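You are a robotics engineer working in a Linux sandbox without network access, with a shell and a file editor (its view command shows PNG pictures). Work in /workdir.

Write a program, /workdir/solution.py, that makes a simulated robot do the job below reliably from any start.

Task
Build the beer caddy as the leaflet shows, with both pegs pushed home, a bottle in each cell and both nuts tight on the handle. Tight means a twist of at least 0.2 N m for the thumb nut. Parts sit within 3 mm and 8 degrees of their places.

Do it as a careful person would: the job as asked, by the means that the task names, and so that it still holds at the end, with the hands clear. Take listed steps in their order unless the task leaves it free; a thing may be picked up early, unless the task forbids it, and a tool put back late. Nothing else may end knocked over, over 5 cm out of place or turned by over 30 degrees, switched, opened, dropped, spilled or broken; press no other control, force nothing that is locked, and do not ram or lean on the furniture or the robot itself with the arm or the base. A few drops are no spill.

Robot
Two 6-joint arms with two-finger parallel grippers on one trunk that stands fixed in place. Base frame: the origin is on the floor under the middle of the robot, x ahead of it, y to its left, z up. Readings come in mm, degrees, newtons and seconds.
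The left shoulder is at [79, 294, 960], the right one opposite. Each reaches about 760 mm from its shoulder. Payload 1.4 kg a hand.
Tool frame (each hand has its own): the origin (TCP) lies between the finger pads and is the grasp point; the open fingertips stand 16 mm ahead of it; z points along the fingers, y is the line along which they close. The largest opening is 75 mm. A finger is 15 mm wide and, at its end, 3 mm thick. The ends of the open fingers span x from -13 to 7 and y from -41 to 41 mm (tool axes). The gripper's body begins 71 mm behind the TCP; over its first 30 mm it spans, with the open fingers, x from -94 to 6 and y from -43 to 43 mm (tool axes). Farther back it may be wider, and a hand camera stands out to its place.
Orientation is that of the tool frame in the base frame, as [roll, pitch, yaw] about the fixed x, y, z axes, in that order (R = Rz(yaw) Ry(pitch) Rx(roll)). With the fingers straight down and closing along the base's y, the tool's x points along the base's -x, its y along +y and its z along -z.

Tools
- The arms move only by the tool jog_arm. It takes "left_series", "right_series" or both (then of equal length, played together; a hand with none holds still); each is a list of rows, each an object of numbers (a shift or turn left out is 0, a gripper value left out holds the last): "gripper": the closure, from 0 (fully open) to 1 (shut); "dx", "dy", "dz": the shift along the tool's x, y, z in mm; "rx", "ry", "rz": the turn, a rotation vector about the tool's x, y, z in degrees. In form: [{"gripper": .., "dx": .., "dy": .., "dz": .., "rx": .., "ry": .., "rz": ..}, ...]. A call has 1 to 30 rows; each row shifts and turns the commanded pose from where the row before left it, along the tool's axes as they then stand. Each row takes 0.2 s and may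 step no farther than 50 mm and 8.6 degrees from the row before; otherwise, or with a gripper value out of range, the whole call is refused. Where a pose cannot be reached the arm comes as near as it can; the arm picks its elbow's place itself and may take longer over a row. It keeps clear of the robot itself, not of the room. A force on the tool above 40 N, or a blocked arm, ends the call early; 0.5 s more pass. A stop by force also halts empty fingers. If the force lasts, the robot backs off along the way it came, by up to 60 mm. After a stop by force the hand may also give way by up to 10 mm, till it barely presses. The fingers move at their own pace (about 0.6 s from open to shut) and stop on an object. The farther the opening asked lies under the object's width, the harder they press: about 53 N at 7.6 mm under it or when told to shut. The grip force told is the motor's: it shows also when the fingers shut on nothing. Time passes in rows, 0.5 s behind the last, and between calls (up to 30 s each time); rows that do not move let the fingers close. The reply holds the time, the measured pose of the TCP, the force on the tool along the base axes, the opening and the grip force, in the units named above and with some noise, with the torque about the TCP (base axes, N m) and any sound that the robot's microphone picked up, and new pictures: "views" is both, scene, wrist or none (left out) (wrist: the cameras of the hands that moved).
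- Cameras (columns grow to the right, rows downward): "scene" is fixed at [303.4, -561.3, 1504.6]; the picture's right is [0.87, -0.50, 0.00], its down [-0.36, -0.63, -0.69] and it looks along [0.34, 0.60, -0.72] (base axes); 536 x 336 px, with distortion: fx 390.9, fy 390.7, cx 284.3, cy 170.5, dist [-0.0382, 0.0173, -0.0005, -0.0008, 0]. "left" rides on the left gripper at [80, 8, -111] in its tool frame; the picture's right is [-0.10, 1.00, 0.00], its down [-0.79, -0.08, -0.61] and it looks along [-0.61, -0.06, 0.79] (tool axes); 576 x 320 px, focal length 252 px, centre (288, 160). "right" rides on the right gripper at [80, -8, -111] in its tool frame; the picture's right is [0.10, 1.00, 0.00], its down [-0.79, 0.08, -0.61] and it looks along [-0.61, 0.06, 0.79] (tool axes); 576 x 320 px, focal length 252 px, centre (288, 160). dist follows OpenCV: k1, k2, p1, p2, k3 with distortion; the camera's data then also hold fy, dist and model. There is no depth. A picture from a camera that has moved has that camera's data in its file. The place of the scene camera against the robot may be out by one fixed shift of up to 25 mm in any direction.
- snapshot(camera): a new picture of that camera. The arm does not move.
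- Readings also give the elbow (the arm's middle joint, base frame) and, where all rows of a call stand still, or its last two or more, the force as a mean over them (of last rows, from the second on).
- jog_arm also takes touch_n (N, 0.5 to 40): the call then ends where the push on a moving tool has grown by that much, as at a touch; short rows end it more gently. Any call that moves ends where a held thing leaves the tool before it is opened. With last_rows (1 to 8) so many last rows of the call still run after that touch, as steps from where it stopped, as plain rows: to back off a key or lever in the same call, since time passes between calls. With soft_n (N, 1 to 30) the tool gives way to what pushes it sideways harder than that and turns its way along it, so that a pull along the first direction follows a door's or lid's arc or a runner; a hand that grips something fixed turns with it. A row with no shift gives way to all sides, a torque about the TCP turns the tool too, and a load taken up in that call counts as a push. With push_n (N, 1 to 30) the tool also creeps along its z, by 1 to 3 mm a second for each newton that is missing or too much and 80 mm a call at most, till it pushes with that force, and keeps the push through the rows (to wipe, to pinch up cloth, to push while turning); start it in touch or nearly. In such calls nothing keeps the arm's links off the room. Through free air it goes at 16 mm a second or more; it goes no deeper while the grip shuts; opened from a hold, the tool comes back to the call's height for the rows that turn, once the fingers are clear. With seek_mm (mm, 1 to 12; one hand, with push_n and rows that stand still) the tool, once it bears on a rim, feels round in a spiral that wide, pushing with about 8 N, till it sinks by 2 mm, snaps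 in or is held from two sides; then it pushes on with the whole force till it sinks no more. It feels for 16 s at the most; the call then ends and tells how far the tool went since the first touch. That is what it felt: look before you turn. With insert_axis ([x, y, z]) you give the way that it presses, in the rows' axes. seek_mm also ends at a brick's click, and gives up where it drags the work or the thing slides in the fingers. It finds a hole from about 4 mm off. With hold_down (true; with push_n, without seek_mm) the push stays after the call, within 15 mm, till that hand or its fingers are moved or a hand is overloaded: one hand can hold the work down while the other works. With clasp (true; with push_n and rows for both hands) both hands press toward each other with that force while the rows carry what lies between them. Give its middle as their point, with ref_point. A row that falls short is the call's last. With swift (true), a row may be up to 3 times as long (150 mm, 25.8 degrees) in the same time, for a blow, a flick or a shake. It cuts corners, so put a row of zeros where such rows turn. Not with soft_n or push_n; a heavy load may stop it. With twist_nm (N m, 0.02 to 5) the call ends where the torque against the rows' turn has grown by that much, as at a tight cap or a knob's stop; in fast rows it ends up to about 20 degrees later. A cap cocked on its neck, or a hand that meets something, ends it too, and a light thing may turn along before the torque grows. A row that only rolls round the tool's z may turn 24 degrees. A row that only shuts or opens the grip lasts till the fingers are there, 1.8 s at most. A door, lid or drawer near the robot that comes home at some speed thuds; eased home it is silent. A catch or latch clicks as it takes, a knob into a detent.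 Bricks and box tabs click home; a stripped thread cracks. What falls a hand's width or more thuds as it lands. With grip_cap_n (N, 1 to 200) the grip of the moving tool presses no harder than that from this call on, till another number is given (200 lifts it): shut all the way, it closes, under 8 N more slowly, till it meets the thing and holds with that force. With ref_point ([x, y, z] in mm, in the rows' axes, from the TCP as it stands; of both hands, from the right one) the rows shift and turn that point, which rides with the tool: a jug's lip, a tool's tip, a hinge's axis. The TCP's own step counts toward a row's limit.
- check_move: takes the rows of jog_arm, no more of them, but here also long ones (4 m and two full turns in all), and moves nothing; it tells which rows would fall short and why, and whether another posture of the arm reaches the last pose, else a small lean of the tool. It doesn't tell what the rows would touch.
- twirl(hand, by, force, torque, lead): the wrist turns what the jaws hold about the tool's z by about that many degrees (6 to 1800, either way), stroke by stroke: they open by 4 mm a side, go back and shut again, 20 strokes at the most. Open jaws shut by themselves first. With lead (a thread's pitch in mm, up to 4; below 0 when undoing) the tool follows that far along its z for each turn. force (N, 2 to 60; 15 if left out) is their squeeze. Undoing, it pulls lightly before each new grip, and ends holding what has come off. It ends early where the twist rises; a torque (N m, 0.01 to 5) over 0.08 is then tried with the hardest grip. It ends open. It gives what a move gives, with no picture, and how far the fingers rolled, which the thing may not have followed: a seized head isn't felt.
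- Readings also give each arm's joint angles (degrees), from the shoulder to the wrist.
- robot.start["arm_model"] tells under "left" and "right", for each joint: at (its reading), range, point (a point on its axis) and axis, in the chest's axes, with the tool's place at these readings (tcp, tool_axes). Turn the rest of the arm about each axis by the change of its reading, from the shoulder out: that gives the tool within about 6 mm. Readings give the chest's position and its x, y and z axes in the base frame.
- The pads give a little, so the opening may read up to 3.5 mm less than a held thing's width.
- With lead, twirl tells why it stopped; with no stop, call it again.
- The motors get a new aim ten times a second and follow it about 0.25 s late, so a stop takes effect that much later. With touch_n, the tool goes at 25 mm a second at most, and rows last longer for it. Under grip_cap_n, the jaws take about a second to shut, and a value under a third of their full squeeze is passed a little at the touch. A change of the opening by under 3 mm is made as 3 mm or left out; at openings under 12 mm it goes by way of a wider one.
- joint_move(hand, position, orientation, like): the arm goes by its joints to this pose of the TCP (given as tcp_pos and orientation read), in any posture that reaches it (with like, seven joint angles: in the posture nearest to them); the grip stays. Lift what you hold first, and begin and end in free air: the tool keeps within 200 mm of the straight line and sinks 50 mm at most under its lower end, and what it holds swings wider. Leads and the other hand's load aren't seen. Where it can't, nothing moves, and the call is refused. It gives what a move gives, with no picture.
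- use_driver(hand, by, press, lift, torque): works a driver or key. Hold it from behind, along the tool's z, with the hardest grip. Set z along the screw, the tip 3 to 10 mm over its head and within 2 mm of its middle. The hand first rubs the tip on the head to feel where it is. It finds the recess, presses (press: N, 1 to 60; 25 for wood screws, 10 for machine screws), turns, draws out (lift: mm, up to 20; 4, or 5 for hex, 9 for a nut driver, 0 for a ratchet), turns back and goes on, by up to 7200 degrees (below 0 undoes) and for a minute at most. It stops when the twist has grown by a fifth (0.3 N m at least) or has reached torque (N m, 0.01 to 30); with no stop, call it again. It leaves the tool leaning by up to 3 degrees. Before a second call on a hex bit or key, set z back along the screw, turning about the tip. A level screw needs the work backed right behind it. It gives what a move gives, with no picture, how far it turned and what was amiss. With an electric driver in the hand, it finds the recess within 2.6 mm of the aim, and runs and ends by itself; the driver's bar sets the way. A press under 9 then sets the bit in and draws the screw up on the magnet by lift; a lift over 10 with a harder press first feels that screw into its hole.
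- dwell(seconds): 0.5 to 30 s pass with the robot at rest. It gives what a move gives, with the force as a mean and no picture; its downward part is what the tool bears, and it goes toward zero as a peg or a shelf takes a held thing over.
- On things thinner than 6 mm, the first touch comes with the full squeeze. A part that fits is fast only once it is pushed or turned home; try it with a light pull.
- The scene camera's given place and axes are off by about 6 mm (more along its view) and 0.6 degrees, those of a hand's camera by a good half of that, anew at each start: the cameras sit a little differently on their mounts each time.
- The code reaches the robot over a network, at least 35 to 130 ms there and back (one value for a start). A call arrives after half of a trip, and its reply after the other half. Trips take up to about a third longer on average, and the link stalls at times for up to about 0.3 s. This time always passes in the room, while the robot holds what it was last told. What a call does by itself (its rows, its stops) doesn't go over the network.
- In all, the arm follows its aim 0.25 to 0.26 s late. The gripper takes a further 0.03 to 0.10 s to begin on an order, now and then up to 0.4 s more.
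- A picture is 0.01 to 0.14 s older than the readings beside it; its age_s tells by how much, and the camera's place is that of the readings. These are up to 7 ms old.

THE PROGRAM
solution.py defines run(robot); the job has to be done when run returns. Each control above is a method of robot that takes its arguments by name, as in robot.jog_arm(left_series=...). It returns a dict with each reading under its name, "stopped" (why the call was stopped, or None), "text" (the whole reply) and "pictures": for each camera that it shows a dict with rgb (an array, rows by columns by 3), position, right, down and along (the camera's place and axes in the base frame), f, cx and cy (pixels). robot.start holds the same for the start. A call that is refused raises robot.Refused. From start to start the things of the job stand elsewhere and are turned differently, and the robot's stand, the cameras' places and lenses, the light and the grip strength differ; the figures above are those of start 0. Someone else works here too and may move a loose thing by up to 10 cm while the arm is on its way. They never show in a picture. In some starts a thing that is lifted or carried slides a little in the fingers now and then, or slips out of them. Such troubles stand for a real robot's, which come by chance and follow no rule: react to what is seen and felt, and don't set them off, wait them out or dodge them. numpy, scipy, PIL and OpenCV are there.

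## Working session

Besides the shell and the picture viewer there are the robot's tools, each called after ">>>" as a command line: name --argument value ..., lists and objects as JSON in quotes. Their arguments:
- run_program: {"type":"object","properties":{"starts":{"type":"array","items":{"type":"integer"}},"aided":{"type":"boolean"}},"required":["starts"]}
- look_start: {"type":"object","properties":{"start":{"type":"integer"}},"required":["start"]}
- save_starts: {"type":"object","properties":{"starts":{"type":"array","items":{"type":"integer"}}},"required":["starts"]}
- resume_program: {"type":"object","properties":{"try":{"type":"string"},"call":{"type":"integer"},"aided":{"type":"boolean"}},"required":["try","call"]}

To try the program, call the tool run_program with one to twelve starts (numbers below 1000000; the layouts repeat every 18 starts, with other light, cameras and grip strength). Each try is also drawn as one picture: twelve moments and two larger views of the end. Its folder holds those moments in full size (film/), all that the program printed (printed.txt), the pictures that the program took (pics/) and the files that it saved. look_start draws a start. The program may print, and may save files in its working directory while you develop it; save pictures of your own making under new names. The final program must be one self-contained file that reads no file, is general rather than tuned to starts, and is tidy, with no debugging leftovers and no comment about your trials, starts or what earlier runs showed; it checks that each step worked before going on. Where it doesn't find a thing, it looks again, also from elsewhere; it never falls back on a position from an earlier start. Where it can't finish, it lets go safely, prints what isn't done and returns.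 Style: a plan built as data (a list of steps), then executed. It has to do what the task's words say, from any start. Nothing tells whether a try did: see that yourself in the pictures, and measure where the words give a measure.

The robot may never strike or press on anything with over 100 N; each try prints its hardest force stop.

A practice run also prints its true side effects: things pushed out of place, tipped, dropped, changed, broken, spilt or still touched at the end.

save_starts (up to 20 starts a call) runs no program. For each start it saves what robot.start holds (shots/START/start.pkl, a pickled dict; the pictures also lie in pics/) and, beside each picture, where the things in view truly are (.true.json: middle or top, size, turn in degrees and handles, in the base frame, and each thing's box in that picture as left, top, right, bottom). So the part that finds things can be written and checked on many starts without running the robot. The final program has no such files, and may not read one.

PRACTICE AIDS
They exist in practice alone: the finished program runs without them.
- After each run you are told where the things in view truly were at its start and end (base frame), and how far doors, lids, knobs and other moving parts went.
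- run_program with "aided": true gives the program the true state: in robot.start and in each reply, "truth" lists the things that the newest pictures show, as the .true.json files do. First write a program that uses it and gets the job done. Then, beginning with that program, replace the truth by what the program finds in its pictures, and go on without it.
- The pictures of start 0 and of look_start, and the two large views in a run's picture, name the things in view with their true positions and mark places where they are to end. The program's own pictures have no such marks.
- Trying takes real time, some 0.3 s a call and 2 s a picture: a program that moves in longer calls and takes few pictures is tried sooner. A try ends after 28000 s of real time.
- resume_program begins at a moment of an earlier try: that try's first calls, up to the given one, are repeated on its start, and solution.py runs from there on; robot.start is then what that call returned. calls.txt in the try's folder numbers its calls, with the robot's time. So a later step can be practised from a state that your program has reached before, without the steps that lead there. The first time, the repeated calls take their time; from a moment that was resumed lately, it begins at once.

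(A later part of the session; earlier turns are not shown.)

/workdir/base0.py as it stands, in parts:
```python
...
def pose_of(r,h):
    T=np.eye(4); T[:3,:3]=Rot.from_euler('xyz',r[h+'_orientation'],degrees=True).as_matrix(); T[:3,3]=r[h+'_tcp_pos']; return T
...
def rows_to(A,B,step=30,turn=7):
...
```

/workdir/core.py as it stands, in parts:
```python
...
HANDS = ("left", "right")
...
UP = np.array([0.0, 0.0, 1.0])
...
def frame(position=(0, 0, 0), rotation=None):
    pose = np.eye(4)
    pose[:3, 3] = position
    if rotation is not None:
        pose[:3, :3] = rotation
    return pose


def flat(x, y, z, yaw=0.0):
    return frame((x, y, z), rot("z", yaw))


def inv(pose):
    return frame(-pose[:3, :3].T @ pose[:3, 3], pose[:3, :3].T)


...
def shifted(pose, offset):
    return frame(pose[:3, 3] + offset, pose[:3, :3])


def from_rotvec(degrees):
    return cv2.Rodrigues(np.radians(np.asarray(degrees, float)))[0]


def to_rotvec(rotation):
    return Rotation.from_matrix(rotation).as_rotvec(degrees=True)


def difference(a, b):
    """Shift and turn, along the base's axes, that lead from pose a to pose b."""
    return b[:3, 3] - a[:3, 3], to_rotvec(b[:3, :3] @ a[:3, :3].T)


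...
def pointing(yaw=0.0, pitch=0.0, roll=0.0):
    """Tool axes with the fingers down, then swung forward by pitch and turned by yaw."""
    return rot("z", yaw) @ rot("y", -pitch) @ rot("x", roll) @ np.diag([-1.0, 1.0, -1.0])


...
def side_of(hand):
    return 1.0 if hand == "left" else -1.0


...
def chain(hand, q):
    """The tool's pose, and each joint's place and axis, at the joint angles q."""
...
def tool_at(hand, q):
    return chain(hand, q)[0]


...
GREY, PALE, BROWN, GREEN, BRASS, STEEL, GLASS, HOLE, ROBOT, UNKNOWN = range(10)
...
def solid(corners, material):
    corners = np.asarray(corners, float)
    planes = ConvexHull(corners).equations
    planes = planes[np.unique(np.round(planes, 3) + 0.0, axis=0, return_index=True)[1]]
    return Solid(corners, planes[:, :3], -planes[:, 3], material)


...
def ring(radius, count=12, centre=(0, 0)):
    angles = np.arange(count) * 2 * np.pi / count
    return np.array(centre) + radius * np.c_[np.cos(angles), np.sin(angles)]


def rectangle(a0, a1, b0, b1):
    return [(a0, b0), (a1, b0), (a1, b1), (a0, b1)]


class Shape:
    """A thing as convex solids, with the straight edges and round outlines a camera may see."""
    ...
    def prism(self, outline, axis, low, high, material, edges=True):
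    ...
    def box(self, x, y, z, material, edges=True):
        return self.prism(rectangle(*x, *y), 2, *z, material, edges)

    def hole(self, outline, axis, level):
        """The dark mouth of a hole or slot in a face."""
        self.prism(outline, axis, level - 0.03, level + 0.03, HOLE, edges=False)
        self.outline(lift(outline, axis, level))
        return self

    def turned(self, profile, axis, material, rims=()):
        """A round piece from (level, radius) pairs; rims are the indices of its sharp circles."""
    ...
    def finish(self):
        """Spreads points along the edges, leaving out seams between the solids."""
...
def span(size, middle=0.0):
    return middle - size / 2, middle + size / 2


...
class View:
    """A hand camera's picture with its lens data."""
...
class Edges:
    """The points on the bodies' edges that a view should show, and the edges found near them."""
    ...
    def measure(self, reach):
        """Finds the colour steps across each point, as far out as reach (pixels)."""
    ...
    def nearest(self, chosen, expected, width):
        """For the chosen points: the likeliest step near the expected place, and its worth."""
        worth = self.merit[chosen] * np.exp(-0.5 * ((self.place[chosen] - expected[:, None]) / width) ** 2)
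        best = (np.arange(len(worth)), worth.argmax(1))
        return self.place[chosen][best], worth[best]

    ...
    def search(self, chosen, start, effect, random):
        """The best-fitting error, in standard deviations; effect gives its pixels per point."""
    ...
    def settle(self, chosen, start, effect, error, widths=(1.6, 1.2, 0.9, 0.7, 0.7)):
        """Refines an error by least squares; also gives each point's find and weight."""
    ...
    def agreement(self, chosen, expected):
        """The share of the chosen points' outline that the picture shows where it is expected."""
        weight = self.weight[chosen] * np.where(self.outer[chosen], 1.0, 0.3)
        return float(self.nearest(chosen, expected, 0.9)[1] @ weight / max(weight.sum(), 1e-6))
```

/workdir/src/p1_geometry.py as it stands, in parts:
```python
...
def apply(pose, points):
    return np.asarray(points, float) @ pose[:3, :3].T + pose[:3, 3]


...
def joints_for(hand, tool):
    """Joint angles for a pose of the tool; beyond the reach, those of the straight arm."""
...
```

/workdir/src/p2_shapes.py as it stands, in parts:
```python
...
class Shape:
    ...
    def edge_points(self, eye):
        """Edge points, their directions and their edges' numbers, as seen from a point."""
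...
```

```bash
cd /workdir; cat > cal_shapes.py <<'E'
from core import *
P0=dict(mu=66,mw=13,ml=71,gw=7,gl=120,hz=13,hr=4.5,
 sh0=20,sh1=92,tb=56,tt=17,top=210,g0=62,g1=71,gd=5,sr=3,
 rbx=100,rby=96,rbz=20,rsx=140,rsy=145,rsz=14,rsc=0,rnx=135,rny=24,rnz=14,
 nw=7,nd=32,fw=7,fd=32,hh=66,hhr=3.5,pl=22,pr=4,pt=5,ptr=3,nr=12.3,nh=10,nhr=3,
 b1=95,b2=120,b2r=20,b3=145,b3r=12,c0=160,cr=14.5,l0=32,l1=75,
 fx=6,fw0=0.3,fw1=2.3,fz=15.3,fk=7.3,fkz=-12,fo=23.3,foz=-52,bx0=-3.5,bx1=-17,bz1=4,bx2=-50,bz2=-31)
def shapes(p):
    g=type('P',(),p); S={}
    s=Shape().box(span(184),span(160),(0,24),PALE)
    for w in(-1,1):
        s.hole(rectangle(*span(g.mw,w*g.mu),*span(g.ml)),2,24).hole(ring(g.hr,12,(0,g.hz)),0,92*w)
    S['caddy floor']=s.hole(rectangle(*span(g.gw),*span(g.gl)),2,24)
    s=Shape().box(span(12),span(70),(0,g.sh0),PALE).box((-6,6-g.gd),span(156),(g.sh0,g.sh1),PALE)
    for y in((-78,-g.g1),(-g.g0,g.g0),(g.g1,78)): s.box((6-g.gd,6),y,(g.sh0,g.sh1),PALE)
    s.prism([(-g.tb,g.sh1),(g.tb,g.sh1),(g.tt,g.top),(-g.tt,g.top)],0,-6,6,PALE).turned([(g.top,g.sr),(236,g.sr)],2,STEEL)
    S['end board']=s
    S['side slat']=Shape().box(span(129),span(8),(0,72),GREEN)
    S['notched divider']=Shape().box(span(119),span(6),(0,72-g.nd),BROWN).box((-59.5,-g.nw/2),span(6),(72-g.nd,72),BROWN).box((g.nw/2,59.5),span(6),(72-g.nd,72),BROWN)
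    S['forked divider']=Shape().box(span(119),span(6),(g.fd,64),BROWN).box((-59.5,-g.fw/2),span(6),(0,g.fd),BROWN).box((g.fw/2,59.5),span(6),(0,g.fd),BROWN)
    s=Shape().box(span(168),span(26),(0,16),BROWN)
    for w in(-1,1): s.hole(ring(g.hhr,12,(w*g.hh,0)),2,16)
    S['handle bar']=s
    S['locking peg']=Shape(3).box((-30,g.pl-30),span(18),span(18),BROWN).turned([(g.pl-30,g.pr),(30-g.pt,g.pr),(30,g.ptr)],0,BROWN,[2])
    S['thumb nut']=Shape(3).turned([(0,g.nr),(g.nh,g.nr)],2,BRASS,[0,1]).hole(ring(g.nhr,12),2,g.nh)
    S['stubby bottle']=Shape().turned([(0,27),(g.l0,27)],2,GLASS,[1]).turned([(g.l0,27),(g.l1,27)],2,UNKNOWN,[1]).turned([(g.l1,27),(g.b1,27),(g.b2,g.b2r),(g.b3,g.b3r),(g.c0,g.b3r)],2,GLASS).turned([(g.c0,g.cr),(168,g.cr)],2,BRASS,[0,1])
    S['rb']=Shape().box(span(g.rbx),span(g.rby),(0,g.rbz),PALE)
    S['rs']=Shape().box(span(g.rsx,g.rsc),span(g.rsy),(0,g.rsz),PALE)
    S['rn']=Shape().box(span(g.rnx),span(g.rny),(0,g.rnz),PALE)
    for sg in(1,-1):
        s=Shape(4); m=np.array([1,sg,1])
        a=np.array([(g.fx,g.fw0,g.fz),(g.fx,g.fw1,g.fz),(g.bx0,0.1,g.fz),(g.bx0,2,g.fz),(g.bx1,.7,g.bz1)])*m
        k=np.array([(g.fx,g.fk,g.fkz),(g.fx,1.6,g.fkz),(-31,1.7,g.fkz),(-31,5,g.fkz)])*m
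        b=np.array([(g.fx,g.fo,g.foz),(g.fx,4,g.foz),(g.bx2,2.8,g.bz2),(-70,4,g.foz),(-70,20,g.foz)])*m
        s.solids+=[solid(np.vstack([a,k]),ROBOT),solid(np.vstack([k,b]),ROBOT)]
        s.box((-92,g.fx),sorted((4*sg,23.6*sg)),(-70,-52),ROBOT,edges=False)
        s.lines+=[(a[1],k[0]),(k[0],b[0]),(a[0],a[1]),(a[0],a[2]),(a[2],a[4]),(a[4],k[2]),(k[2],b[2])]
        S['finger%d'%sg]=s
    for h in HANDS:
        S['hand'+h]=Shape().box((-94,7),span(90),(-95,-70),ROBOT,False).box((-20,7),sorted((0*side_of(h),45*side_of(h))),(-76,-62),ROBOT,False)
    return {k:s.finish() for k,s in S.items()}
def truth_bodies(things):
    out=[]
    for t in things:
        n=t['name']; c=np.array(t['centre'],float); z=t['foot_top_z'][0]
        out.append([n,flat(c[0],c[1],z if n!='locking peg' else 749,t['yaw'])])
        if n=='forked divider': out+= [['rs',flat(c[0]-52,c[1],740)],['rb',flat(c[0]+131,c[1]+20,740)]]
        if n=='notched divider': out.append(['rn',flat(c[0],c[1],740)])
    return out
def draw(view,E,found=None,weight=None,s=2.5,exp=None):
    im=cv2.resize(view.rgb[:,:,::-1].copy(),None,fx=s,fy=s,interpolation=cv2.INTER_CUBIC)
    for i,p in enumerate(E.pixel):
        q=p+(0 if exp is None else exp[i])*E.across[i]
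        c=(0,0,255) if weight is None or weight[i]<0.3 else (0,255,0)
        cv2.circle(im,tuple(np.round(((q+0.5)*s-0.5)*8).astype(int)),9,c,-1,cv2.LINE_AA,3)
    return im[::-1,::-1]
E
cat > cal1.py <<'E'
import pickle,json,time,sys
from cal_shapes import *
from scipy.spatial import cKDTree
np.set_printoptions(precision=2,suppress=True,linewidth=200)
T={}
for c in ['scene','left','right']:
    for t in json.load(open(f'shots/5/pics/000_{c}.true.json'))['things']: T[(t['name'],tuple(t['centre']))]=t
B=truth_bodies(T.values())
for b in B:
    if b[0]=='locking peg' and b[1][0,3]<330: b[1]=b[1]@flat(0,0,0,180)
L=pickle.load(open('runs/005_start5/log.pkl','rb'))+pickle.load(open('runs/006_start5/log.pkl','rb'))[:12]
pics=[]
for r in L:
    for c,p in r.get('pictures',{}).items():
        if c+'_tcp_pos' in r:
            Tt=frame(r[c+'_tcp_pos'],Rotation.from_euler('xyz',r[c+'_orientation'],degrees=True).as_matrix())
            v=View(p); pics.append(dict(h=c,v=v,read=Tt,w=r[c+'_gripper_width'],cam=v.told.copy(),q=np.array(r[c+'_joint angles'])[[0,1,3,4,5,6]]))
mount={h:inv(next(p for p in pics if p['h']==h)['read'])@next(p for p in pics if p['h']==h)['v'].told for h in HANDS}
nominal={h:mount[h].copy() for h in HANDS}
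mount['left'][1,3]-=4.5
p=dict(P0); rnd=np.random.default_rng(0)
def scene(pc,S):
    tool=pc['cam']@inv(mount[pc['h']])
    return [(S[n],T) for n,T in B]+[(S['finger%d'%s],tool@frame((0,s*pc['w']/2,0))) for s in(1,-1)]+[(S['hand'+pc['h']],tool)]
def twist(E,T):  # px per (mm,deg) of motion of points w.r.t. frame T's origin, world axes
    return np.c_[E.pull,np.radians(np.cross(E.point-T[:3,3],E.pull))]
def move(T,d): return frame(T[:3,3]+d[:3],from_rotvec(d[3:])@T[:3,:3])
S=shapes(p); t0=time.time()
for k,pc in enumerate(pics):
    for sig,reach in(([6,6,6,2.5,2.5,2.5],45),([3,3,3,.7,.7,.7],10)):
        bs=scene(pc,S); E=Edges(pc['v'],pc['cam'],bs,range(len(B))); 
        if len(E.pixel)<20: break
        E.measure(reach)
        A=-twist(E,pc['cam'])*sig; ch=np.arange(len(A)); z=np.zeros(len(A))
        e=E.search(ch,z,A,rnd); e,f,w=E.settle(ch,z,A,e); pc['cam']=move(pc['cam'],e*sig)
    pc['n']=len(E.pixel)
    if len(E.pixel)>=20: print(k,pc['h'],len(A),round(E.agreement(ch,A@e),2),*difference(pc['v'].told,pc['cam']))
print(time.time()-t0)
pickle.dump((pics,B,mount,nominal),open('cal1.pkl','wb'))
ims=[]
for k in(0,3,9,12,15,21):
    pc=pics[k]; bs=scene(pc,S); E=Edges(pc['v'],pc['cam'],bs,range(len(B)+2)); E.measure(4); ch=np.arange(len(E.pixel))
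    ims.append(draw(pc['v'],E,weight=E.nearest(ch,ch*0.,0.9)[1],s=1.5))
cv2.imwrite('v/a.png',np.vstack([np.hstack(ims[j:j+2]) for j in(0,2,4)]))
E
python3 cal1.py
```

```text
0 left 1277 0.66 [ -6.09 -11.92  -4.4 ] [ 1.78 -3.47  2.47]
1 left 1016 0.7 [ -5.46 -11.71  -4.24] [ 1.23 -3.54  2.68]
2 left 705 0.64 [ 2.92 -9.68 -4.58] [ 1.87 -3.43  2.79]
3 left 657 0.61 [ 4.18 -7.72 -2.08] [ 1.19 -3.9   2.7 ]
4 left 1018 0.71 [ -3.89 -12.17  -2.1 ] [ 1.1  -2.9   3.08]
5 left 826 0.7 [ -4.6  -12.81  -0.95] [ 0.74 -2.98  3.22]
6 left 695 0.68 [ -1.47 -13.27   1.67] [ 1.18 -2.49  3.05]
7 left 480 0.73 [ -2.64 -13.92   1.22] [ 1.28 -2.67  3.02]
8 left 745 0.6 [ -2.   -13.37  -3.08] [-0.05 -3.99  2.83]
9 left 656 0.53 [  5.62 -10.43  -0.39] [ 0.64 -4.09  2.23]
10 left 483 0.59 [ 4.66 -9.84 -0.34] [ 0.76 -4.21  2.28]
11 left 702 0.55 [ -3.23 -16.11  -2.54] [ 0.75 -3.27  3.11]
12 left 556 0.58 [ -6.1  -13.45  -4.26] [ 0.28 -3.73  2.77]
13 left 379 0.59 [ -7.09 -16.93  -3.98] [ 0.08 -3.49  2.72]
14 left 640 0.64 [ -5.78 -14.62  -3.57] [-0.31 -3.71  2.97]
15 left 608 0.79 [-15.88  -8.88   1.92] [ 0.45 -3.11  2.64]
16 left 788 0.65 [ -6.32 -13.6   -5.43] [ 0.2  -3.79  2.7 ]
17 left 541 0.76 [-17.16  -5.71  -1.38] [-0.85 -3.62  2.77]
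18 left 551 0.63 [ -7.37 -13.73  -4.92] [-0.05 -3.86  2.37]
19 right 1017 0.67 [0.9  3.21 1.65] [-1.02  0.51 -2.07]
20 right 566 0.72 [1.85 2.51 0.19] [-1.18  0.13 -2.05]
21 right 440 0.55 [ 1.93 -0.11 -1.46] [-0.85  2.25 -2.22]
22 right 418 0.58 [-0.4   0.49  0.53] [-0.96  2.4  -1.95]
23 right 1011 0.66 [0.18 3.07 0.38] [-0.64  0.36 -2.23]
24 right 739 0.69 [ 1.09  2.21 -0.48] [-0.35  0.46 -2.11]
25 left 31 0.58 [-0.33 -8.1   9.54] [-0.16  0.23  1.04]
26 left 26 0.6 [-2.96  7.01  4.55] [-3.32  2.92  2.16]
27 left 27 0.57 [-0.7  -1.95  6.44] [-1.53 -0.43  0.38]
28 left 25 0.6 [ 1.15 -0.75  4.18] [-2.06 -0.43 -0.03]
29 left 27 0.58 [-0.53 -5.29  4.09] [-1.38 -0.69  0.63]
30 left 25 0.53 [-1.28  4.94  5.09] [-2.74  2.75  1.92]
2.996741533279419
```

View /workdir/v/a.png

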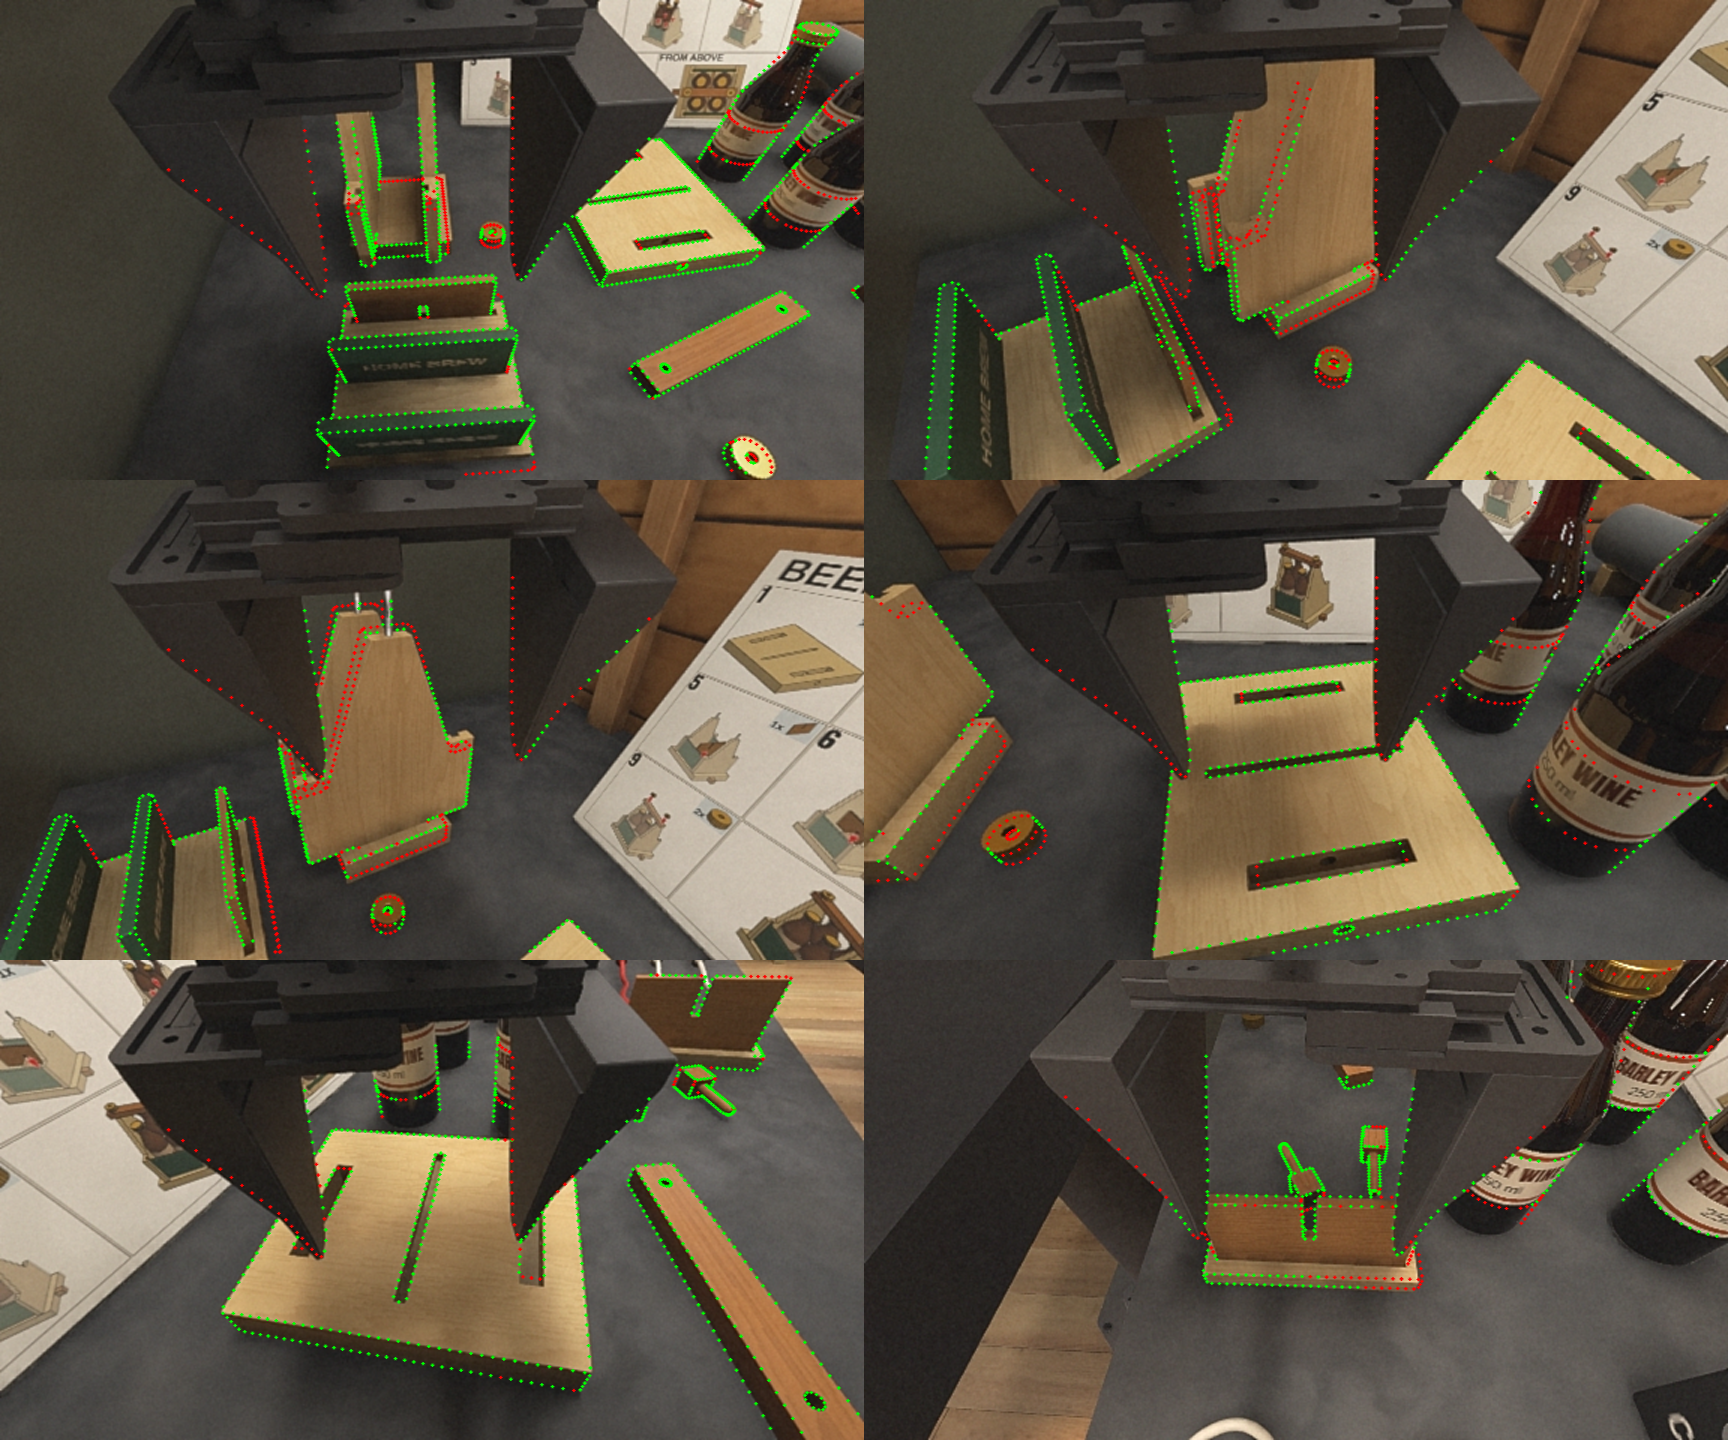

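```bash
cd /workdir; cat > cal2.py <<'E'
import pickle,json,time,sys
from cal_shapes import *
from scipy.spatial import cKDTree
np.set_printoptions(precision=2,suppress=True,linewidth=200)
pics,B,mount,nominal=pickle.load(open('cal1.pkl','rb'))
p=dict(P0); p.update(ml=77,nh=14,sh1=97,top=206,rbz=23,rsx=132,l0=37,l1=80,mw=14)
keys=list(p); p0=dict(p)
B0=[b[1].copy() for b in B]
def move(T,d): return frame(T[:3,3]+d[:3],from_rotvec(d[3:])@T[:3,:3])
def twist(E,T): return np.c_[E.pull,np.radians(np.cross(E.point-T[:3,3],E.pull))]
def scene(pc,S):
    tool=pc['cam']@inv(mount[pc['h']])
    return [(S[n],T) for n,T in B]+[(S['finger%d'%s],tool@frame((0,s*pc['w']/2,0))) for s in(1,-1)]+[(S['hand'+pc['h']],tool)]
names=[b[0] for b in B]+['finger1','finger-1']
nb=len(B); npc=len(pics); K=len(keys)
oc=0; om=6*npc; ob=om+12; op=ob+6*nb; N=op+K+1
for it,width in enumerate([3,2.5,2,1.5,1,0.8,0.7,0.7]):
    S=shapes(p); Sd=[]
    for k in keys:
        q=dict(p); q[k]+=1e-4; Sd.append(shapes(q))
    H=np.zeros((N,N)); g=np.zeros(N); res=[]
    for i,pc in enumerate(pics):
        bs=scene(pc,S); E=Edges(pc['v'],pc['cam'],bs,range(nb+2)); E.measure(8); ch=np.arange(len(E.pixel))
        f,worth=E.nearest(ch,ch*0.,width); w=E.weight*worth
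        _,line=np.unique(E.body*1000+E.label,return_inverse=True); w=w/(0.12+0.03*np.bincount(line,w)[line])
        J=np.zeros((len(ch),N)); fing=E.body>=nb
        J[~fing,oc+6*i:oc+6*i+6]=-twist(E,pc['cam'])[~fing]
        tool=pc['cam']@inv(mount[pc['h']]); Rb=np.kron(np.eye(2),tool[:3,:3]); o=om+6*(pc['h']=='right')
        J[fing,o:o+6]=(-twist(E,pc['cam'])@Rb)[fing]
        bright=E.brighter[ch,np.abs(E.place-f[:,None]).argmin(1)]
        J[:,-1]=-np.tanh(bright)
        for b in np.unique(E.body):
            m=E.body==b; sh,T=bs[b]
            if b<nb: J[m,ob+6*b:ob+6*b+6]=twist(E,T)[m]
            eye=(inv(T)@pc['cam'])[:3,3]; P=sh.edge_points(eye)[0]; idx=cKDTree(P).query(apply(inv(T),E.point[m]))[1]
            for k in range(K):
                s2=Sd[k][names[b]]
                if np.array_equal(s2.corners,sh.corners): continue
                Q=s2.edge_points(eye)[0]
                if len(Q)!=len(P): idq=cKDTree(Q).query(P[idx])[1]; d=(Q[idq]-P[idx])/1e-4; d[np.abs(d).max(1)>5]=0
                else: d=(Q[idx]-P[idx])/1e-4
                J[m,op+k]=((d@T[:3,:3].T)*E.pull[m]).sum(1)
        H+=(J.T*w)@J; g+=(J.T*w)@f; res.append((np.sqrt((w*f*f).sum()/w.sum())))
    sig=np.zeros(N); cur=np.zeros(N)
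    sig[:om]=np.tile([10,10,10,3,3,3],npc); sig[om:ob]=np.tile([3,3,3,.35,.35,.35],2)
    for j,h in enumerate(HANDS): cur[om+6*j:om+6*j+6]=np.concatenate(difference(nominal[h],mount[h]))
    for b in range(nb):
        sig[ob+6*b:ob+6*b+6]=[3,3,.01,.01,.01,.01] if names[b] in('rb','rs','rn') else [.3,.3,.05,.05,.05,.3]
        cur[ob+6*b:ob+6*b+6]=np.concatenate(difference(B0[b],B[b][1]))
    sig[op:]=4; cur[op:-1]=[p[k]-p0[k] for k in keys]
    for k in('fx','fz','fw0'): sig[op+keys.index(k)]=0.5
    for k in('bz1','fkz','foz','bz2','b2'): sig[op+keys.index(k)]=0.3
    Hh=H+np.diag(1/sig**2); d=np.linalg.solve(Hh,g-cur/sig**2); sd=np.sqrt(np.diag(np.linalg.inv(Hh)))
    for i,pc in enumerate(pics): pc['cam']=move(pc['cam'],d[6*i:6*i+6])
    for j,h in enumerate(HANDS): mount[h]=move(mount[h],d[om+6*j:om+6*j+6])
    for b in range(nb): B[b][1]=move(B[b][1],d[ob+6*b:ob+6*b+6])
    for k in range(K): p[keys[k]]+=d[op+k]
    print(it,np.mean(res),'bias',d[-1])
print(' '.join(f'{k}={p[k]:.1f}({sd[op+i]:.1f})' for i,k in enumerate(keys)))
for h in HANDS: print(h,*difference(nominal[h],mount[h]),sd[om+6*(h=='right'):][:6])
for b in range(nb): print(names[b],B[b][1][:3,3],*difference(B0[b],B[b][1]))
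pickle.dump((pics,B,mount,nominal,p),open('cal2.pkl','wb'))
for pc in pics[:25]:
    tool=pc['cam']@inv(mount[pc['h']]); q0=joints_for(pc['h'],pc['read']); print(pc['h'][0],pc['q'],joints_for(pc['h'],tool)-q0,difference(pc['read'],tool)[0])
S=shapes(p); ims=[]
for k in(3,9,12,23):
    pc=pics[k]; bs=scene(pc,S); E=Edges(pc['v'],pc['cam'],bs,range(len(B)+2)); E.measure(4); ch=np.arange(len(E.pixel))
    ims.append(draw(pc['v'],E,weight=E.nearest(ch,ch*0.,0.9)[1],s=1.5))
cv2.imwrite('v/a.png',np.vstack([np.hstack(ims[j:j+2]) for j in(0,2)]))
E
time python3 cal2.py
```

```text
0 1.2662021786133217 bias 0.3935396404745975
1 0.720286343528466 bias 0.4219909208029324
2 0.6042641624216618 bias 0.3780061131947199
3 0.5083819075859217 bias 0.3414275901366154
4 0.42179281987042105 bias 0.3067909801493305
5 0.3706323178954908 bias 0.28705386506110014
6 0.3433539934001129 bias 0.2803345238430689
7 0.34084786079046336 bias 0.28303836249901854
mu=66.1(0.0) mw=12.5(0.1) ml=80.8(0.1) gw=6.8(0.1) gl=120.5(0.2) hz=14.3(0.1) hr=4.2(0.0) sh0=20.1(0.1) sh1=104.0(0.1) tb=51.8(0.1) tt=15.0(0.1) top=205.2(0.2) g0=60.1(0.1) g1=69.2(0.1) gd=5.0(0.1) sr=0.5(0.1) rbx=104.0(0.1) rby=92.7(1.0) rbz=23.5(0.1) rsx=123.9(0.1) rsy=146.3(0.1) rsz=13.7(0.1) rsc=-0.2(2.4) rnx=133.5(0.2) rny=27.5(0.1) rnz=13.9(0.1) nw=7.0(0.1) nd=32.2(0.2) fw=6.8(0.2) fd=32.0(0.3) hh=66.1(0.0) hhr=3.7(0.0) pl=21.3(0.1) pr=3.7(0.0) pt=3.8(0.6) ptr=2.4(0.1) nr=12.6(0.0) nh=14.0(0.1) nhr=3.6(0.0) b1=100.8(0.2) b2=120.0(0.3) b2r=19.3(0.1) b3=139.6(0.2) b3r=11.7(0.0) c0=158.3(0.1) cr=14.9(0.0) l0=40.2(0.1) l1=79.6(0.1) fx=8.4(0.2) fw0=0.1(0.1) fw1=3.0(0.1) fz=15.9(0.3) fk=7.7(0.1) fkz=-11.6(0.3) fo=24.2(0.2) foz=-52.0(0.3) bx0=-2.6(0.4) bx1=-17.6(0.3) bz1=3.5(0.3) bx2=-49.1(0.4) bz2=-31.2(0.3)
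left [ 1.83 -4.96 -0.58] [-0.06  0.09  0.16] [0.28 0.13 0.38 0.03 0.16 0.04]
right [ 1.24 -0.11 -0.27] [-0.18  0.61  0.07] [0.29 0.32 0.38 0.07 0.16 0.1 ]
caddy floor [493.14  25.86 739.97] [ 0.14 -0.14 -0.03] [-0.03 -0.01  0.5 ]
end board [495.25 322.32 744.01] [0.25 0.32 0.01] [-0.01  0.02 -0.15]
locking peg [ 361.06 -169.02  748.98] [ 0.06 -1.02 -0.02] [-0.04 -0.    1.03]
side slat [259.67 270.32 743.98] [-0.33  0.32 -0.02] [-0.   -0.01  0.09]
end board [495.18 258.34 743.99] [ 0.18  0.34 -0.01] [0.03 0.04 0.08]
locking peg [ 301.32 -178.1   748.98] [-0.68 -0.1  -0.02] [ 0.04  0.01 -0.26]
side slat [311.77 270.26 743.95] [-0.23  0.26 -0.05] [ 0.05 -0.01  0.01]
notched divider [ 315.01 -255.68  743.98] [ 0.01 -0.68 -0.02] [ 0.01  0.04 -0.04]
rn [ 314.96 -255.44  740.  ] [-0.04 -0.44  0.  ] [ 0.  0. -0.]
forked divider [363.93 270.41 743.98] [-0.07  0.41 -0.02] [ 0.   -0.02 -0.03]
rs [311.89 270.43 740.  ] [-0.11  0.43  0.  ] [-0. -0.  0.]
rb [495.25 284.78 740.  ] [ 0.25 -5.22  0.  ] [ 0. -0. -0.]
handle bar [326.02  16.65 739.96] [ 0.02 -0.35 -0.04] [-0.   -0.03  0.02]
stubby bottle [ 552.32 -110.52  739.98] [ 0.32 -0.52 -0.02] [ 0.01  0.02 -0.01]
stubby bottle [ 550.28 -217.75  740.05] [0.28 0.25 0.05] [-0.03  0.07  0.06]
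stubby bottle [ 447.96 -113.7   740.03] [-0.04  0.3   0.03] [ 0.04 -0.03  0.06]
stubby bottle [ 437.6  -199.98  740.02] [-0.4   0.02  0.02] [-0.04  0.02  0.04]
thumb nut [462.41 192.38 740.  ] [ 0.41  0.38 -0.  ] [ 0.01 -0.01  0.  ]
thumb nut [239.08  45.26 740.06] [0.08 0.26 0.06] [-0.  0. -0.]
l [  7.1  -0.3 111.9  69.   89.6   7.3] [ 0.81 -2.55  1.63 -2.21  2.22  3.48] [2.34 0.33 1.32]
l [ 17.6  13.9 107.4  59.1  89.5  17.3] [ 0.8  -2.45  2.25 -2.85  2.44  3.6 ] [ 2.89 -0.36  0.79]
l [ 17.4  15.  110.7  54.4  89.8  67. ] [ 0.88 -2.44  2.23 -2.46  2.9   3.65] [3.5  1.78 1.2 ]
l [18.9 21.4 96.2 59.9 99.6 78.5] [ 0.79 -2.24  2.31 -2.51  2.76  3.7 ] [4.1  1.52 3.17]
l [  2.4  -1.6 114.8  52.2  91.2   2.7] [ 0.53 -2.38  1.55 -2.02  2.07  3.3 ] [1.93 0.82 4.35]
l [  2.4   3.7 123.3  32.5  91.1   2.4] [ 0.59 -2.72  2.08 -2.29  2.14  3.38] [1.01 0.35 5.66]
l [ 2.2 11.3 79.9 73.2 91.   2.3] [ 0.5  -2.09  1.77 -2.57  2.06  3.19] [2.67 0.48 4.61]
l [ 1.6 22.3 67.3 74.6 90.9  1.7] [ 0.54 -2.18  2.3  -2.92  2.01  3.22] [ 2.78 -0.41  4.61]
l [ 28.5  22.8  68.1  78.3 100.9  47.1] [ 1.23 -2.03  1.96 -2.54  2.81  3.87] [ 3.2 -3.9  5. ]
l [ 25.8  34.7  64.2  80.6 109.5  90.2] [ 1.27 -2.53  3.17 -2.99  2.83  3.73] [ 2.99 -2.48  4.96]
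l [ 23.1  34.5  84.2  59.7 109.5  88.3] [ 1.21 -2.28  2.85 -2.85  2.74  3.81] [ 3.03 -2.1   4.9 ]
l [30.2 47.3 54.8 72.8 92.9 30.7] [ 0.99 -2.64  3.98 -4.1   2.9   3.93] [ 3.28 -4.12  1.8 ]
l [32.3 51.8 61.5 61.9 92.9 31.8] [ 1.01 -2.43  3.79 -4.06  2.89  3.84] [ 2.94 -4.44  1.72]
l [31.1 67.8 31.9 71.1 94.6 30.9] [ 1.24 -4.18  7.65 -5.94  2.67  3.84] [ 0.99 -7.54  2.35]
l [40.1 39.  94.9 35.8 99.1 38.8] [ 1.21 -1.85  2.57 -3.24  2.96  3.92] [ 1.84 -4.69  3.35]
l [ 29.5  51.9  62.2  61.4  87.  -40.1] [ 1.38 -2.55  3.99 -4.18  2.24  4.05] [-2.25 -6.8   3.09]
l [42.5 38.7 88.7 53.6 89.3 42.3] [ 1.21 -1.87  2.62 -3.54  3.    4.12] [ 2.65 -4.72 -0.71]
l [ 49.2  39.4  85.5  54.7  89.7 -19.9] [ 1.42 -1.65  2.25 -3.4   2.36  4.35] [-1.79 -7.07  1.21]
l [ 47.6  30.1 113.2  37.8  89.7  47.1] [ 1.77 -1.74  2.15 -3.21  3.16  4.29] [ 1.45 -5.69 -0.5 ]
r [ 10.1   3.7 108.1  68.8  90.4  10. ] [-0.13  0.25 -0.64  0.45  1.2   1.89] [ 1.87 -2.34  1.56]
r [ 22.7  25.2 117.1  37.8  90.2  22.7] [-0.37  0.22 -0.65  0.52  1.41  1.64] [ 3.95 -3.58  0.71]
r [ 12.6   5.2 128.2  47.5  90.4 -77.1] [ 0.21  2.36 -2.28  1.9   0.16  1.89] [ 0.95  1.06 -0.69]
r [ -2.8   4.8 131.2  44.   80.7 -92.4] [ 0.4   0.63 -1.    1.19  0.53  2.01] [-1.19  0.25  1.29]
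r [23.8 12.8 96.3 61.2 93.3 23.5] [-0.22  0.32 -0.58  0.47  1.19  1.71] [ 2.56 -2.77  0.67]
r [ 26.1  11.3 117.7  34.   98.   24.8] [-0.29  0.35 -0.5   0.45  1.16  1.51] [ 2.68 -3.18  0.22]
real	0m21.679s
user	0m31.294s
sys	0m0.364s
```

View /workdir/v/a.png

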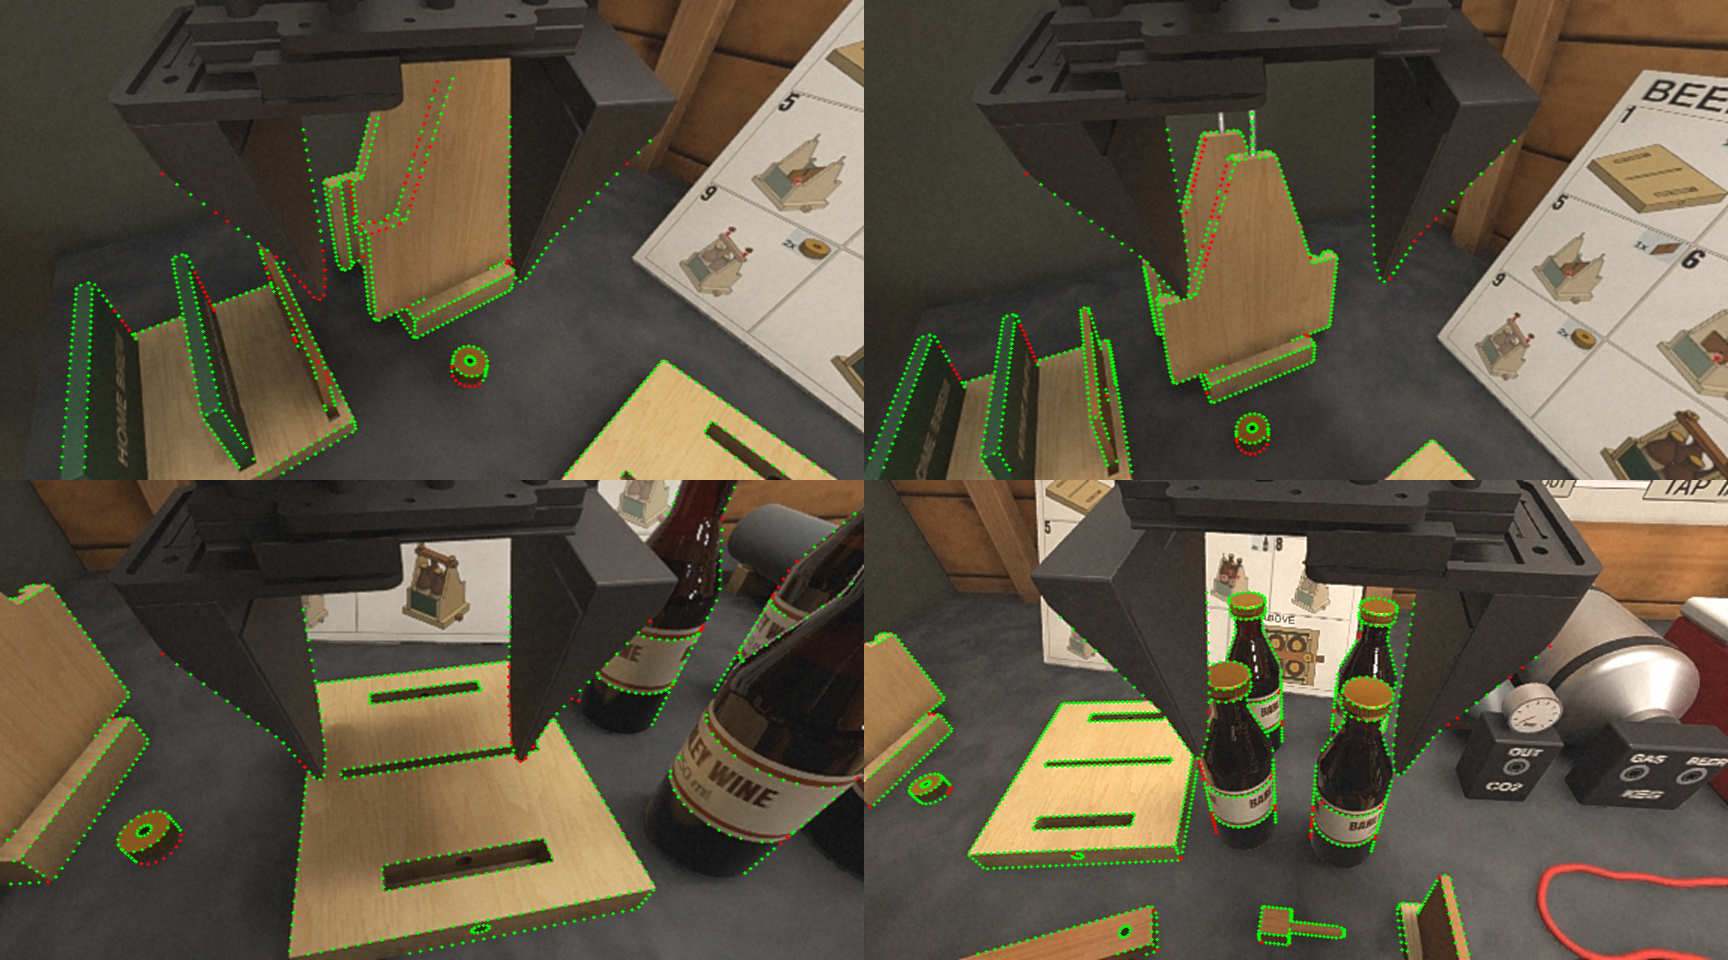

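```bash
cd /workdir; cat > cal3.py <<'E'
import pickle
from core import *
from scipy.optimize import least_squares
np.set_printoptions(precision=2,suppress=True,linewidth=200)
pics,B,mount,nominal,p=pickle.load(open('cal2.pkl','rb'))
for h in HANDS:
    ps=[pc for pc in pics[:25] if pc['h']==h]
    for pc in ps:
        pc['tool']=pc['cam']@inv(mount[h]); pc['rd']=pc['v'].told@inv(nominal[h]); pc['q0']=joints_for(h,pc['rd'])
        D=inv(pc['rd'])@pc['tool']; print(h[0],pc['q0'].round(0),'tool',D[:3,3],to_rotvec(D[:3,:3]),'base',*difference(pc['rd'],pc['tool']))
    def model(x,pc,mode):
        q=pc['q0']; _,pl,ax=chain(h,q); tcp=tool_at(h,q)[:3,3]
        com=pl[4]+0.4*(tcp-pl[4])
        lever=np.array([np.cross(com-pl[j],-UP)@ax[j] for j in range(6)])/300
        dq=x[6:12]*(mode>0)+x[12:18]*lever*(mode>1)
        return tool_at(h,q+dq)@frame(x[:3],from_rotvec(x[3:6]))
    for mode in(0,1,2):
        def r(x): return np.concatenate([np.concatenate(difference(model(x,pc,mode),pc['tool']))*[1,1,1,5,5,5] for pc in ps]+[x*0.05])
        s=least_squares(r,np.zeros(18)); R=s.fun[:-18].reshape(-1,6)/[1,1,1,5,5,5]
        print(mode,s.x,'rms',R.std(0))
    if h=='left': print(R)
E
python3 cal3.py
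```

```text
l [  7.  -0. 112.  69.  90.   7.] tool [-2.33  0.32 -1.35] [-1.68 -3.44 -2.71] base [2.34 0.33 1.32] [ 1.72 -3.42  2.71]
l [ 18.  14. 107.  59.  89.  17.] tool [-3.03 -0.46 -1.18] [-1.25 -3.67 -2.9 ] base [ 3.03 -0.47  1.15] [ 1.25 -3.66  2.91]
l [ 17.  15. 111.  54.  90.  67.] tool [-3.11 -1.86 -1.4 ] [ 1.48 -3.63 -2.86] base [3.44 1.17 1.38] [ 1.81 -3.47  2.86]
l [ 19.  21.  96.  60. 100.  78.] tool [-3.03 -2.95 -3.07] [ 2.04 -3.13 -3.37] base [3.75 0.66 3.58] [ 1.37 -3.8   3.01]
l [  2.  -2. 115.  52.  91.   3.] tool [-2.86  0.9  -3.89] [-1.78 -3.03 -2.88] base [1.77 0.88 4.49] [ 1.01 -3.05  3.21]
l [  2.   4. 123.  33.  91.   2.] tool [-2.96  0.38 -5.08] [-1.68 -3.02 -2.91] base [1.   0.38 5.8 ] [ 0.57 -3.03  3.31]
l [ 2. 11. 80. 73. 91.  2.] tool [-3.56  0.42 -3.98] [-1.69 -3.08 -2.79] base [2.35 0.4  4.79] [ 0.88 -3.09  3.12]
l [ 2. 22. 67. 75. 91.  2.] tool [-3.73 -0.12 -3.89] [-1.75 -2.99 -2.79] base [ 2.54 -0.13  4.75] [ 0.94 -3.01  3.14]
l [ 28.  23.  68.  78. 101.  47.] tool [-2.58 -4.76 -4.33] [ 0.43 -3.83 -3.24] base [ 2.84 -3.98  4.91] [ 0.07 -4.    3.06]
l [ 26.  35.  64.  81. 110.  90.] tool [ 0.23 -3.76 -5.21] [ 2.66 -2.7  -3.42] base [ 2.49 -3.37  4.87] [ 0.83 -4.45  2.37]
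l [ 23.  34.  84.  60. 110.  88.] tool [-0.27 -3.51 -5.03] [ 2.5  -2.71 -3.54] base [ 2.51 -2.73  4.9 ] [ 0.93 -4.33  2.55]
l [30. 47. 55. 73. 93. 31.] tool [-3.46 -4.22 -1.63] [-0.83 -3.91 -3.16] base [ 3.32 -4.18  1.98] [ 0.54 -3.9   3.24]
l [32. 52. 61. 62. 93. 32.] tool [-3.03 -4.23 -1.39] [-0.77 -3.86 -3.02] base [ 2.85 -4.25  1.69] [ 0.45 -3.86  3.09]
l [31. 68. 32. 71. 95. 31.] tool [-1.38 -7.44 -2.1 ] [-0.69 -3.48 -2.86] base [ 1.   -7.41  2.41] [ 0.17 -3.44  2.98]
l [40. 39. 95. 36. 99. 39.] tool [-2.8  -4.64 -2.93] [-0.29 -3.84 -3.26] base [ 1.99 -4.69  3.47] [-0.52 -3.86  3.2 ]
l [ 30.  52.  63.  61.  87. -40.] tool [-6.09 -3.32 -2.59] [-3.34 -0.85 -2.59] base [-1.13 -6.62  3.11] [ 0.24 -3.2   2.88]
l [43. 39. 89. 54. 89. 42.] tool [-2.74 -4.64  0.35] [-0.19 -4.06 -2.92] base [ 2.72 -4.65 -0.42] [ 0.24 -4.07  2.9 ]
l [ 49.  39.  86.  55.  90. -20.] tool [-6.18 -3.3  -1.56] [-3.12 -1.95 -3.03] base [-0.89 -6.93  1.63] [-0.71 -3.58  3.07]
l [ 48.  30. 113.  38.  90.  47.] tool [-1.61 -5.67 -0.08] [ 0.04 -4.25 -2.65] base [ 1.55 -5.69 -0.01] [-0.04 -4.28  2.6 ]
0 [-2.87 -2.78 -2.65 -0.52 -3.23 -2.99  0.    0.    0.    0.    0.    0.    0.    0.    0.    0.    0.    0.  ] rms [0.62 2.73 1.5  1.28 0.94 0.28]
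1 [-0.25  0.67 -2.19  0.11 -0.77 -2.25  1.19 -1.09  1.38 -2.3   2.39  1.73  0.    0.    0.    0.    0.    0.  ] rms [1.14 1.48 1.84 0.19 0.16 0.14]
2 [-0.55  0.5   0.19  0.06 -0.58 -2.2   1.25 -2.91  2.15 -2.14  2.42  1.82 -0.    1.1  -0.81  2.72  3.03  0.28] rms [1.   1.38 1.01 0.11 0.21 0.14]
[[-1.19 -0.63  1.49 -0.2   0.37 -0.1 ]
 [-0.51  0.28  0.31 -0.16  0.21  0.09]
 [ 0.21  1.12  0.51 -0.19  0.16  0.02]
 [ 0.4   1.98  0.41 -0.2   0.13  0.14]
 [-0.86  0.98  1.43 -0.03  0.26 -0.04]
 [-1.29  1.14  1.5  -0.03  0.03 -0.04]
 [ 0.37  1.77  0.78 -0.1  -0.04 -0.15]
 [ 0.02  2.28  0.39 -0.07 -0.16 -0.13]
 [ 0.62 -1.15  0.69  0.01 -0.07 -0.04]
 [-1.02  0.19  0.26 -0.12 -0.01 -0.23]
 [-1.02  0.51  0.08 -0.16  0.03 -0.09]
 [ 0.48  1.07 -0.51 -0.   -0.33  0.24]
 [ 0.25  1.3  -0.75 -0.02 -0.29  0.1 ]
 [-1.94 -0.21 -0.28 -0.13 -0.17 -0.14]
 [ 0.43 -0.41 -1.    0.08 -0.21  0.11]
 [-2.99 -0.6  -0.75  0.04 -0.51 -0.08]
 [ 0.48 -0.96 -1.85 -0.01 -0.1   0.12]
 [-1.79 -1.92 -1.57  0.14 -0.23  0.24]
 [-1.12 -3.31 -1.63  0.16 -0.16 -0.17]]
r [ 10.   4. 108.  69.  90.  10.] tool [-1.85 -2.35 -1.55] [ 1.19 -0.17  2.02] base [ 1.87 -2.34  1.56] [-1.21 -0.19 -2.  ]
r [ 23.  25. 117.  38.  90.  23.] tool [-3.8  -3.28 -0.82] [ 1.38 -0.43  2.01] base [ 3.81 -3.27  0.83] [-1.38 -0.45 -2.01]
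r [ 13.   5. 128.  47.  90. -77.] tool [ 0.17 -1.33  0.31] [-1.84  0.57  1.67] base [ 1.33 -0.17 -0.33] [-0.59  1.83 -1.68]
r [ -3.   5. 131.  44.  81. -92.] tool [ 0.47  1.17 -1.67] [-0.91  0.51  1.74] base [-1.19 -0.72  1.57] [-0.49  1.19 -1.58]
r [24. 13. 96. 61. 93. 23.] tool [-2.52 -2.52 -0.16] [ 1.2  -0.31  1.9 ] base [ 2.45 -2.52  0.56] [-0.85 -0.28 -2.09]
r [ 26.  11. 118.  34.  98.  25.] tool [-2.5  -3.08  0.89] [ 1.21 -0.2   1.8 ] base [ 2.66 -3.07 -0.04] [-0.57 -0.19 -2.09]
0 [-1.67 -1.9  -0.5   0.37 -0.01  1.86  0.    0.    0.    0.    0.    0.    0.    0.    0.    0.    0.    0.  ] rms [1.67 0.64 0.77 0.18 0.99 0.2 ]
1 [-2.5  -0.53  0.4  -0.32 -0.84  1.21  0.13  0.78 -1.07  1.41  1.21  0.79  0.    0.    0.    0.    0.    0.  ] rms [0.62 0.42 0.97 0.09 0.41 0.16]
2 [-1.71 -0.17  0.44 -0.44 -0.58  1.06  0.11  1.08 -1.33  1.27  1.34  0.93  0.   -0.39  0.36  0.94  9.67  1.34] rms [0.55 0.51 0.83 0.07 0.37 0.16]
```

```bash
cd /workdir; cat > solution.py <<'E'
import sys; sys.path.insert(0,'/workdir')
from base0 import pose_of,rows_to,pickle,np
from core import *
def run(robot):
    h='left'; st=dict(cmd=pose_of(robot.start,h)); log=[]
    def path(Ts,tag,extra={},**k):
        rows=[]
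        for T in Ts: rows+=rows_to(st['cmd'],T); st['cmd']=T
        rows[0].update(extra)
        r=robot.jog_arm(left_series=rows,**k)
        log.append((tag,st['cmd'].copy(),r)); return r
    def P(p,y=0,pi=0): return frame(p,pointing(y,pi))
    for name,T0 in(('near',P([330,130,930],-20,5)),('far',P([560,60,960],-25,40))):
        path([T0],name)
        q0=joints_for(h,T0)
        for j in range(6):
            step=[.2,.25,.25,.4,.4,.4][j]
            for k in list(range(1,7))+list(range(5,-7,-1))+list(range(-5,1)):
                q=q0.copy(); q[j]+=k*step
                path([tool_at(h,q)],(name,'ramp',j))
        for rep in range(3):
            q=q0+np.random.uniform(-4,4,6); path([tool_at(h,q)],(name,'away')); path([T0],(name,'back'))
            path([tool_at(h,q0+a*np.array([1,1.2,1.2,1.5,1.5,1.5])) for a in(1.2,1.2,-1,-1,.85,.85,-.7,-.7,.55,.55,-.4,-.4,.3,.3,-.2,-.2,.1,.1,0)],(name,'dither'))
        path([tool_at(h,q0+3)],(name,'away')); path([T0],(name,'back'))
        r=robot.dwell(seconds=10); log.append(((name,'dwell'),T0,r))
    path([P([380,130,950],-20,10)],'t',dict(gripper=1))
    path([P([380,130,790],-20,10)],'t',views='wrist')
    for z in(770,760,755,750,745,740,730,720,730,745,760,790):
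        path([P([380,130,z],-20,10)]*2,('press',z),views='wrist' if z in(770,750,720,790) else 'none')
    r=path([P([380,130,730],-20,10)],'touch',touch_n=4)
    T=pose_of(r,h); st['cmd']=T
    path([T]*2,'null'); path([shifted(T,[0,0,20])]*2,'up'); path([shifted(T,[0,0,40])]*2,'up'); path([shifted(T,[0,0,20])]*2,'down')
    pickle.dump(log,open('log.pkl','wb'))
E
```

```text
(no output)
```

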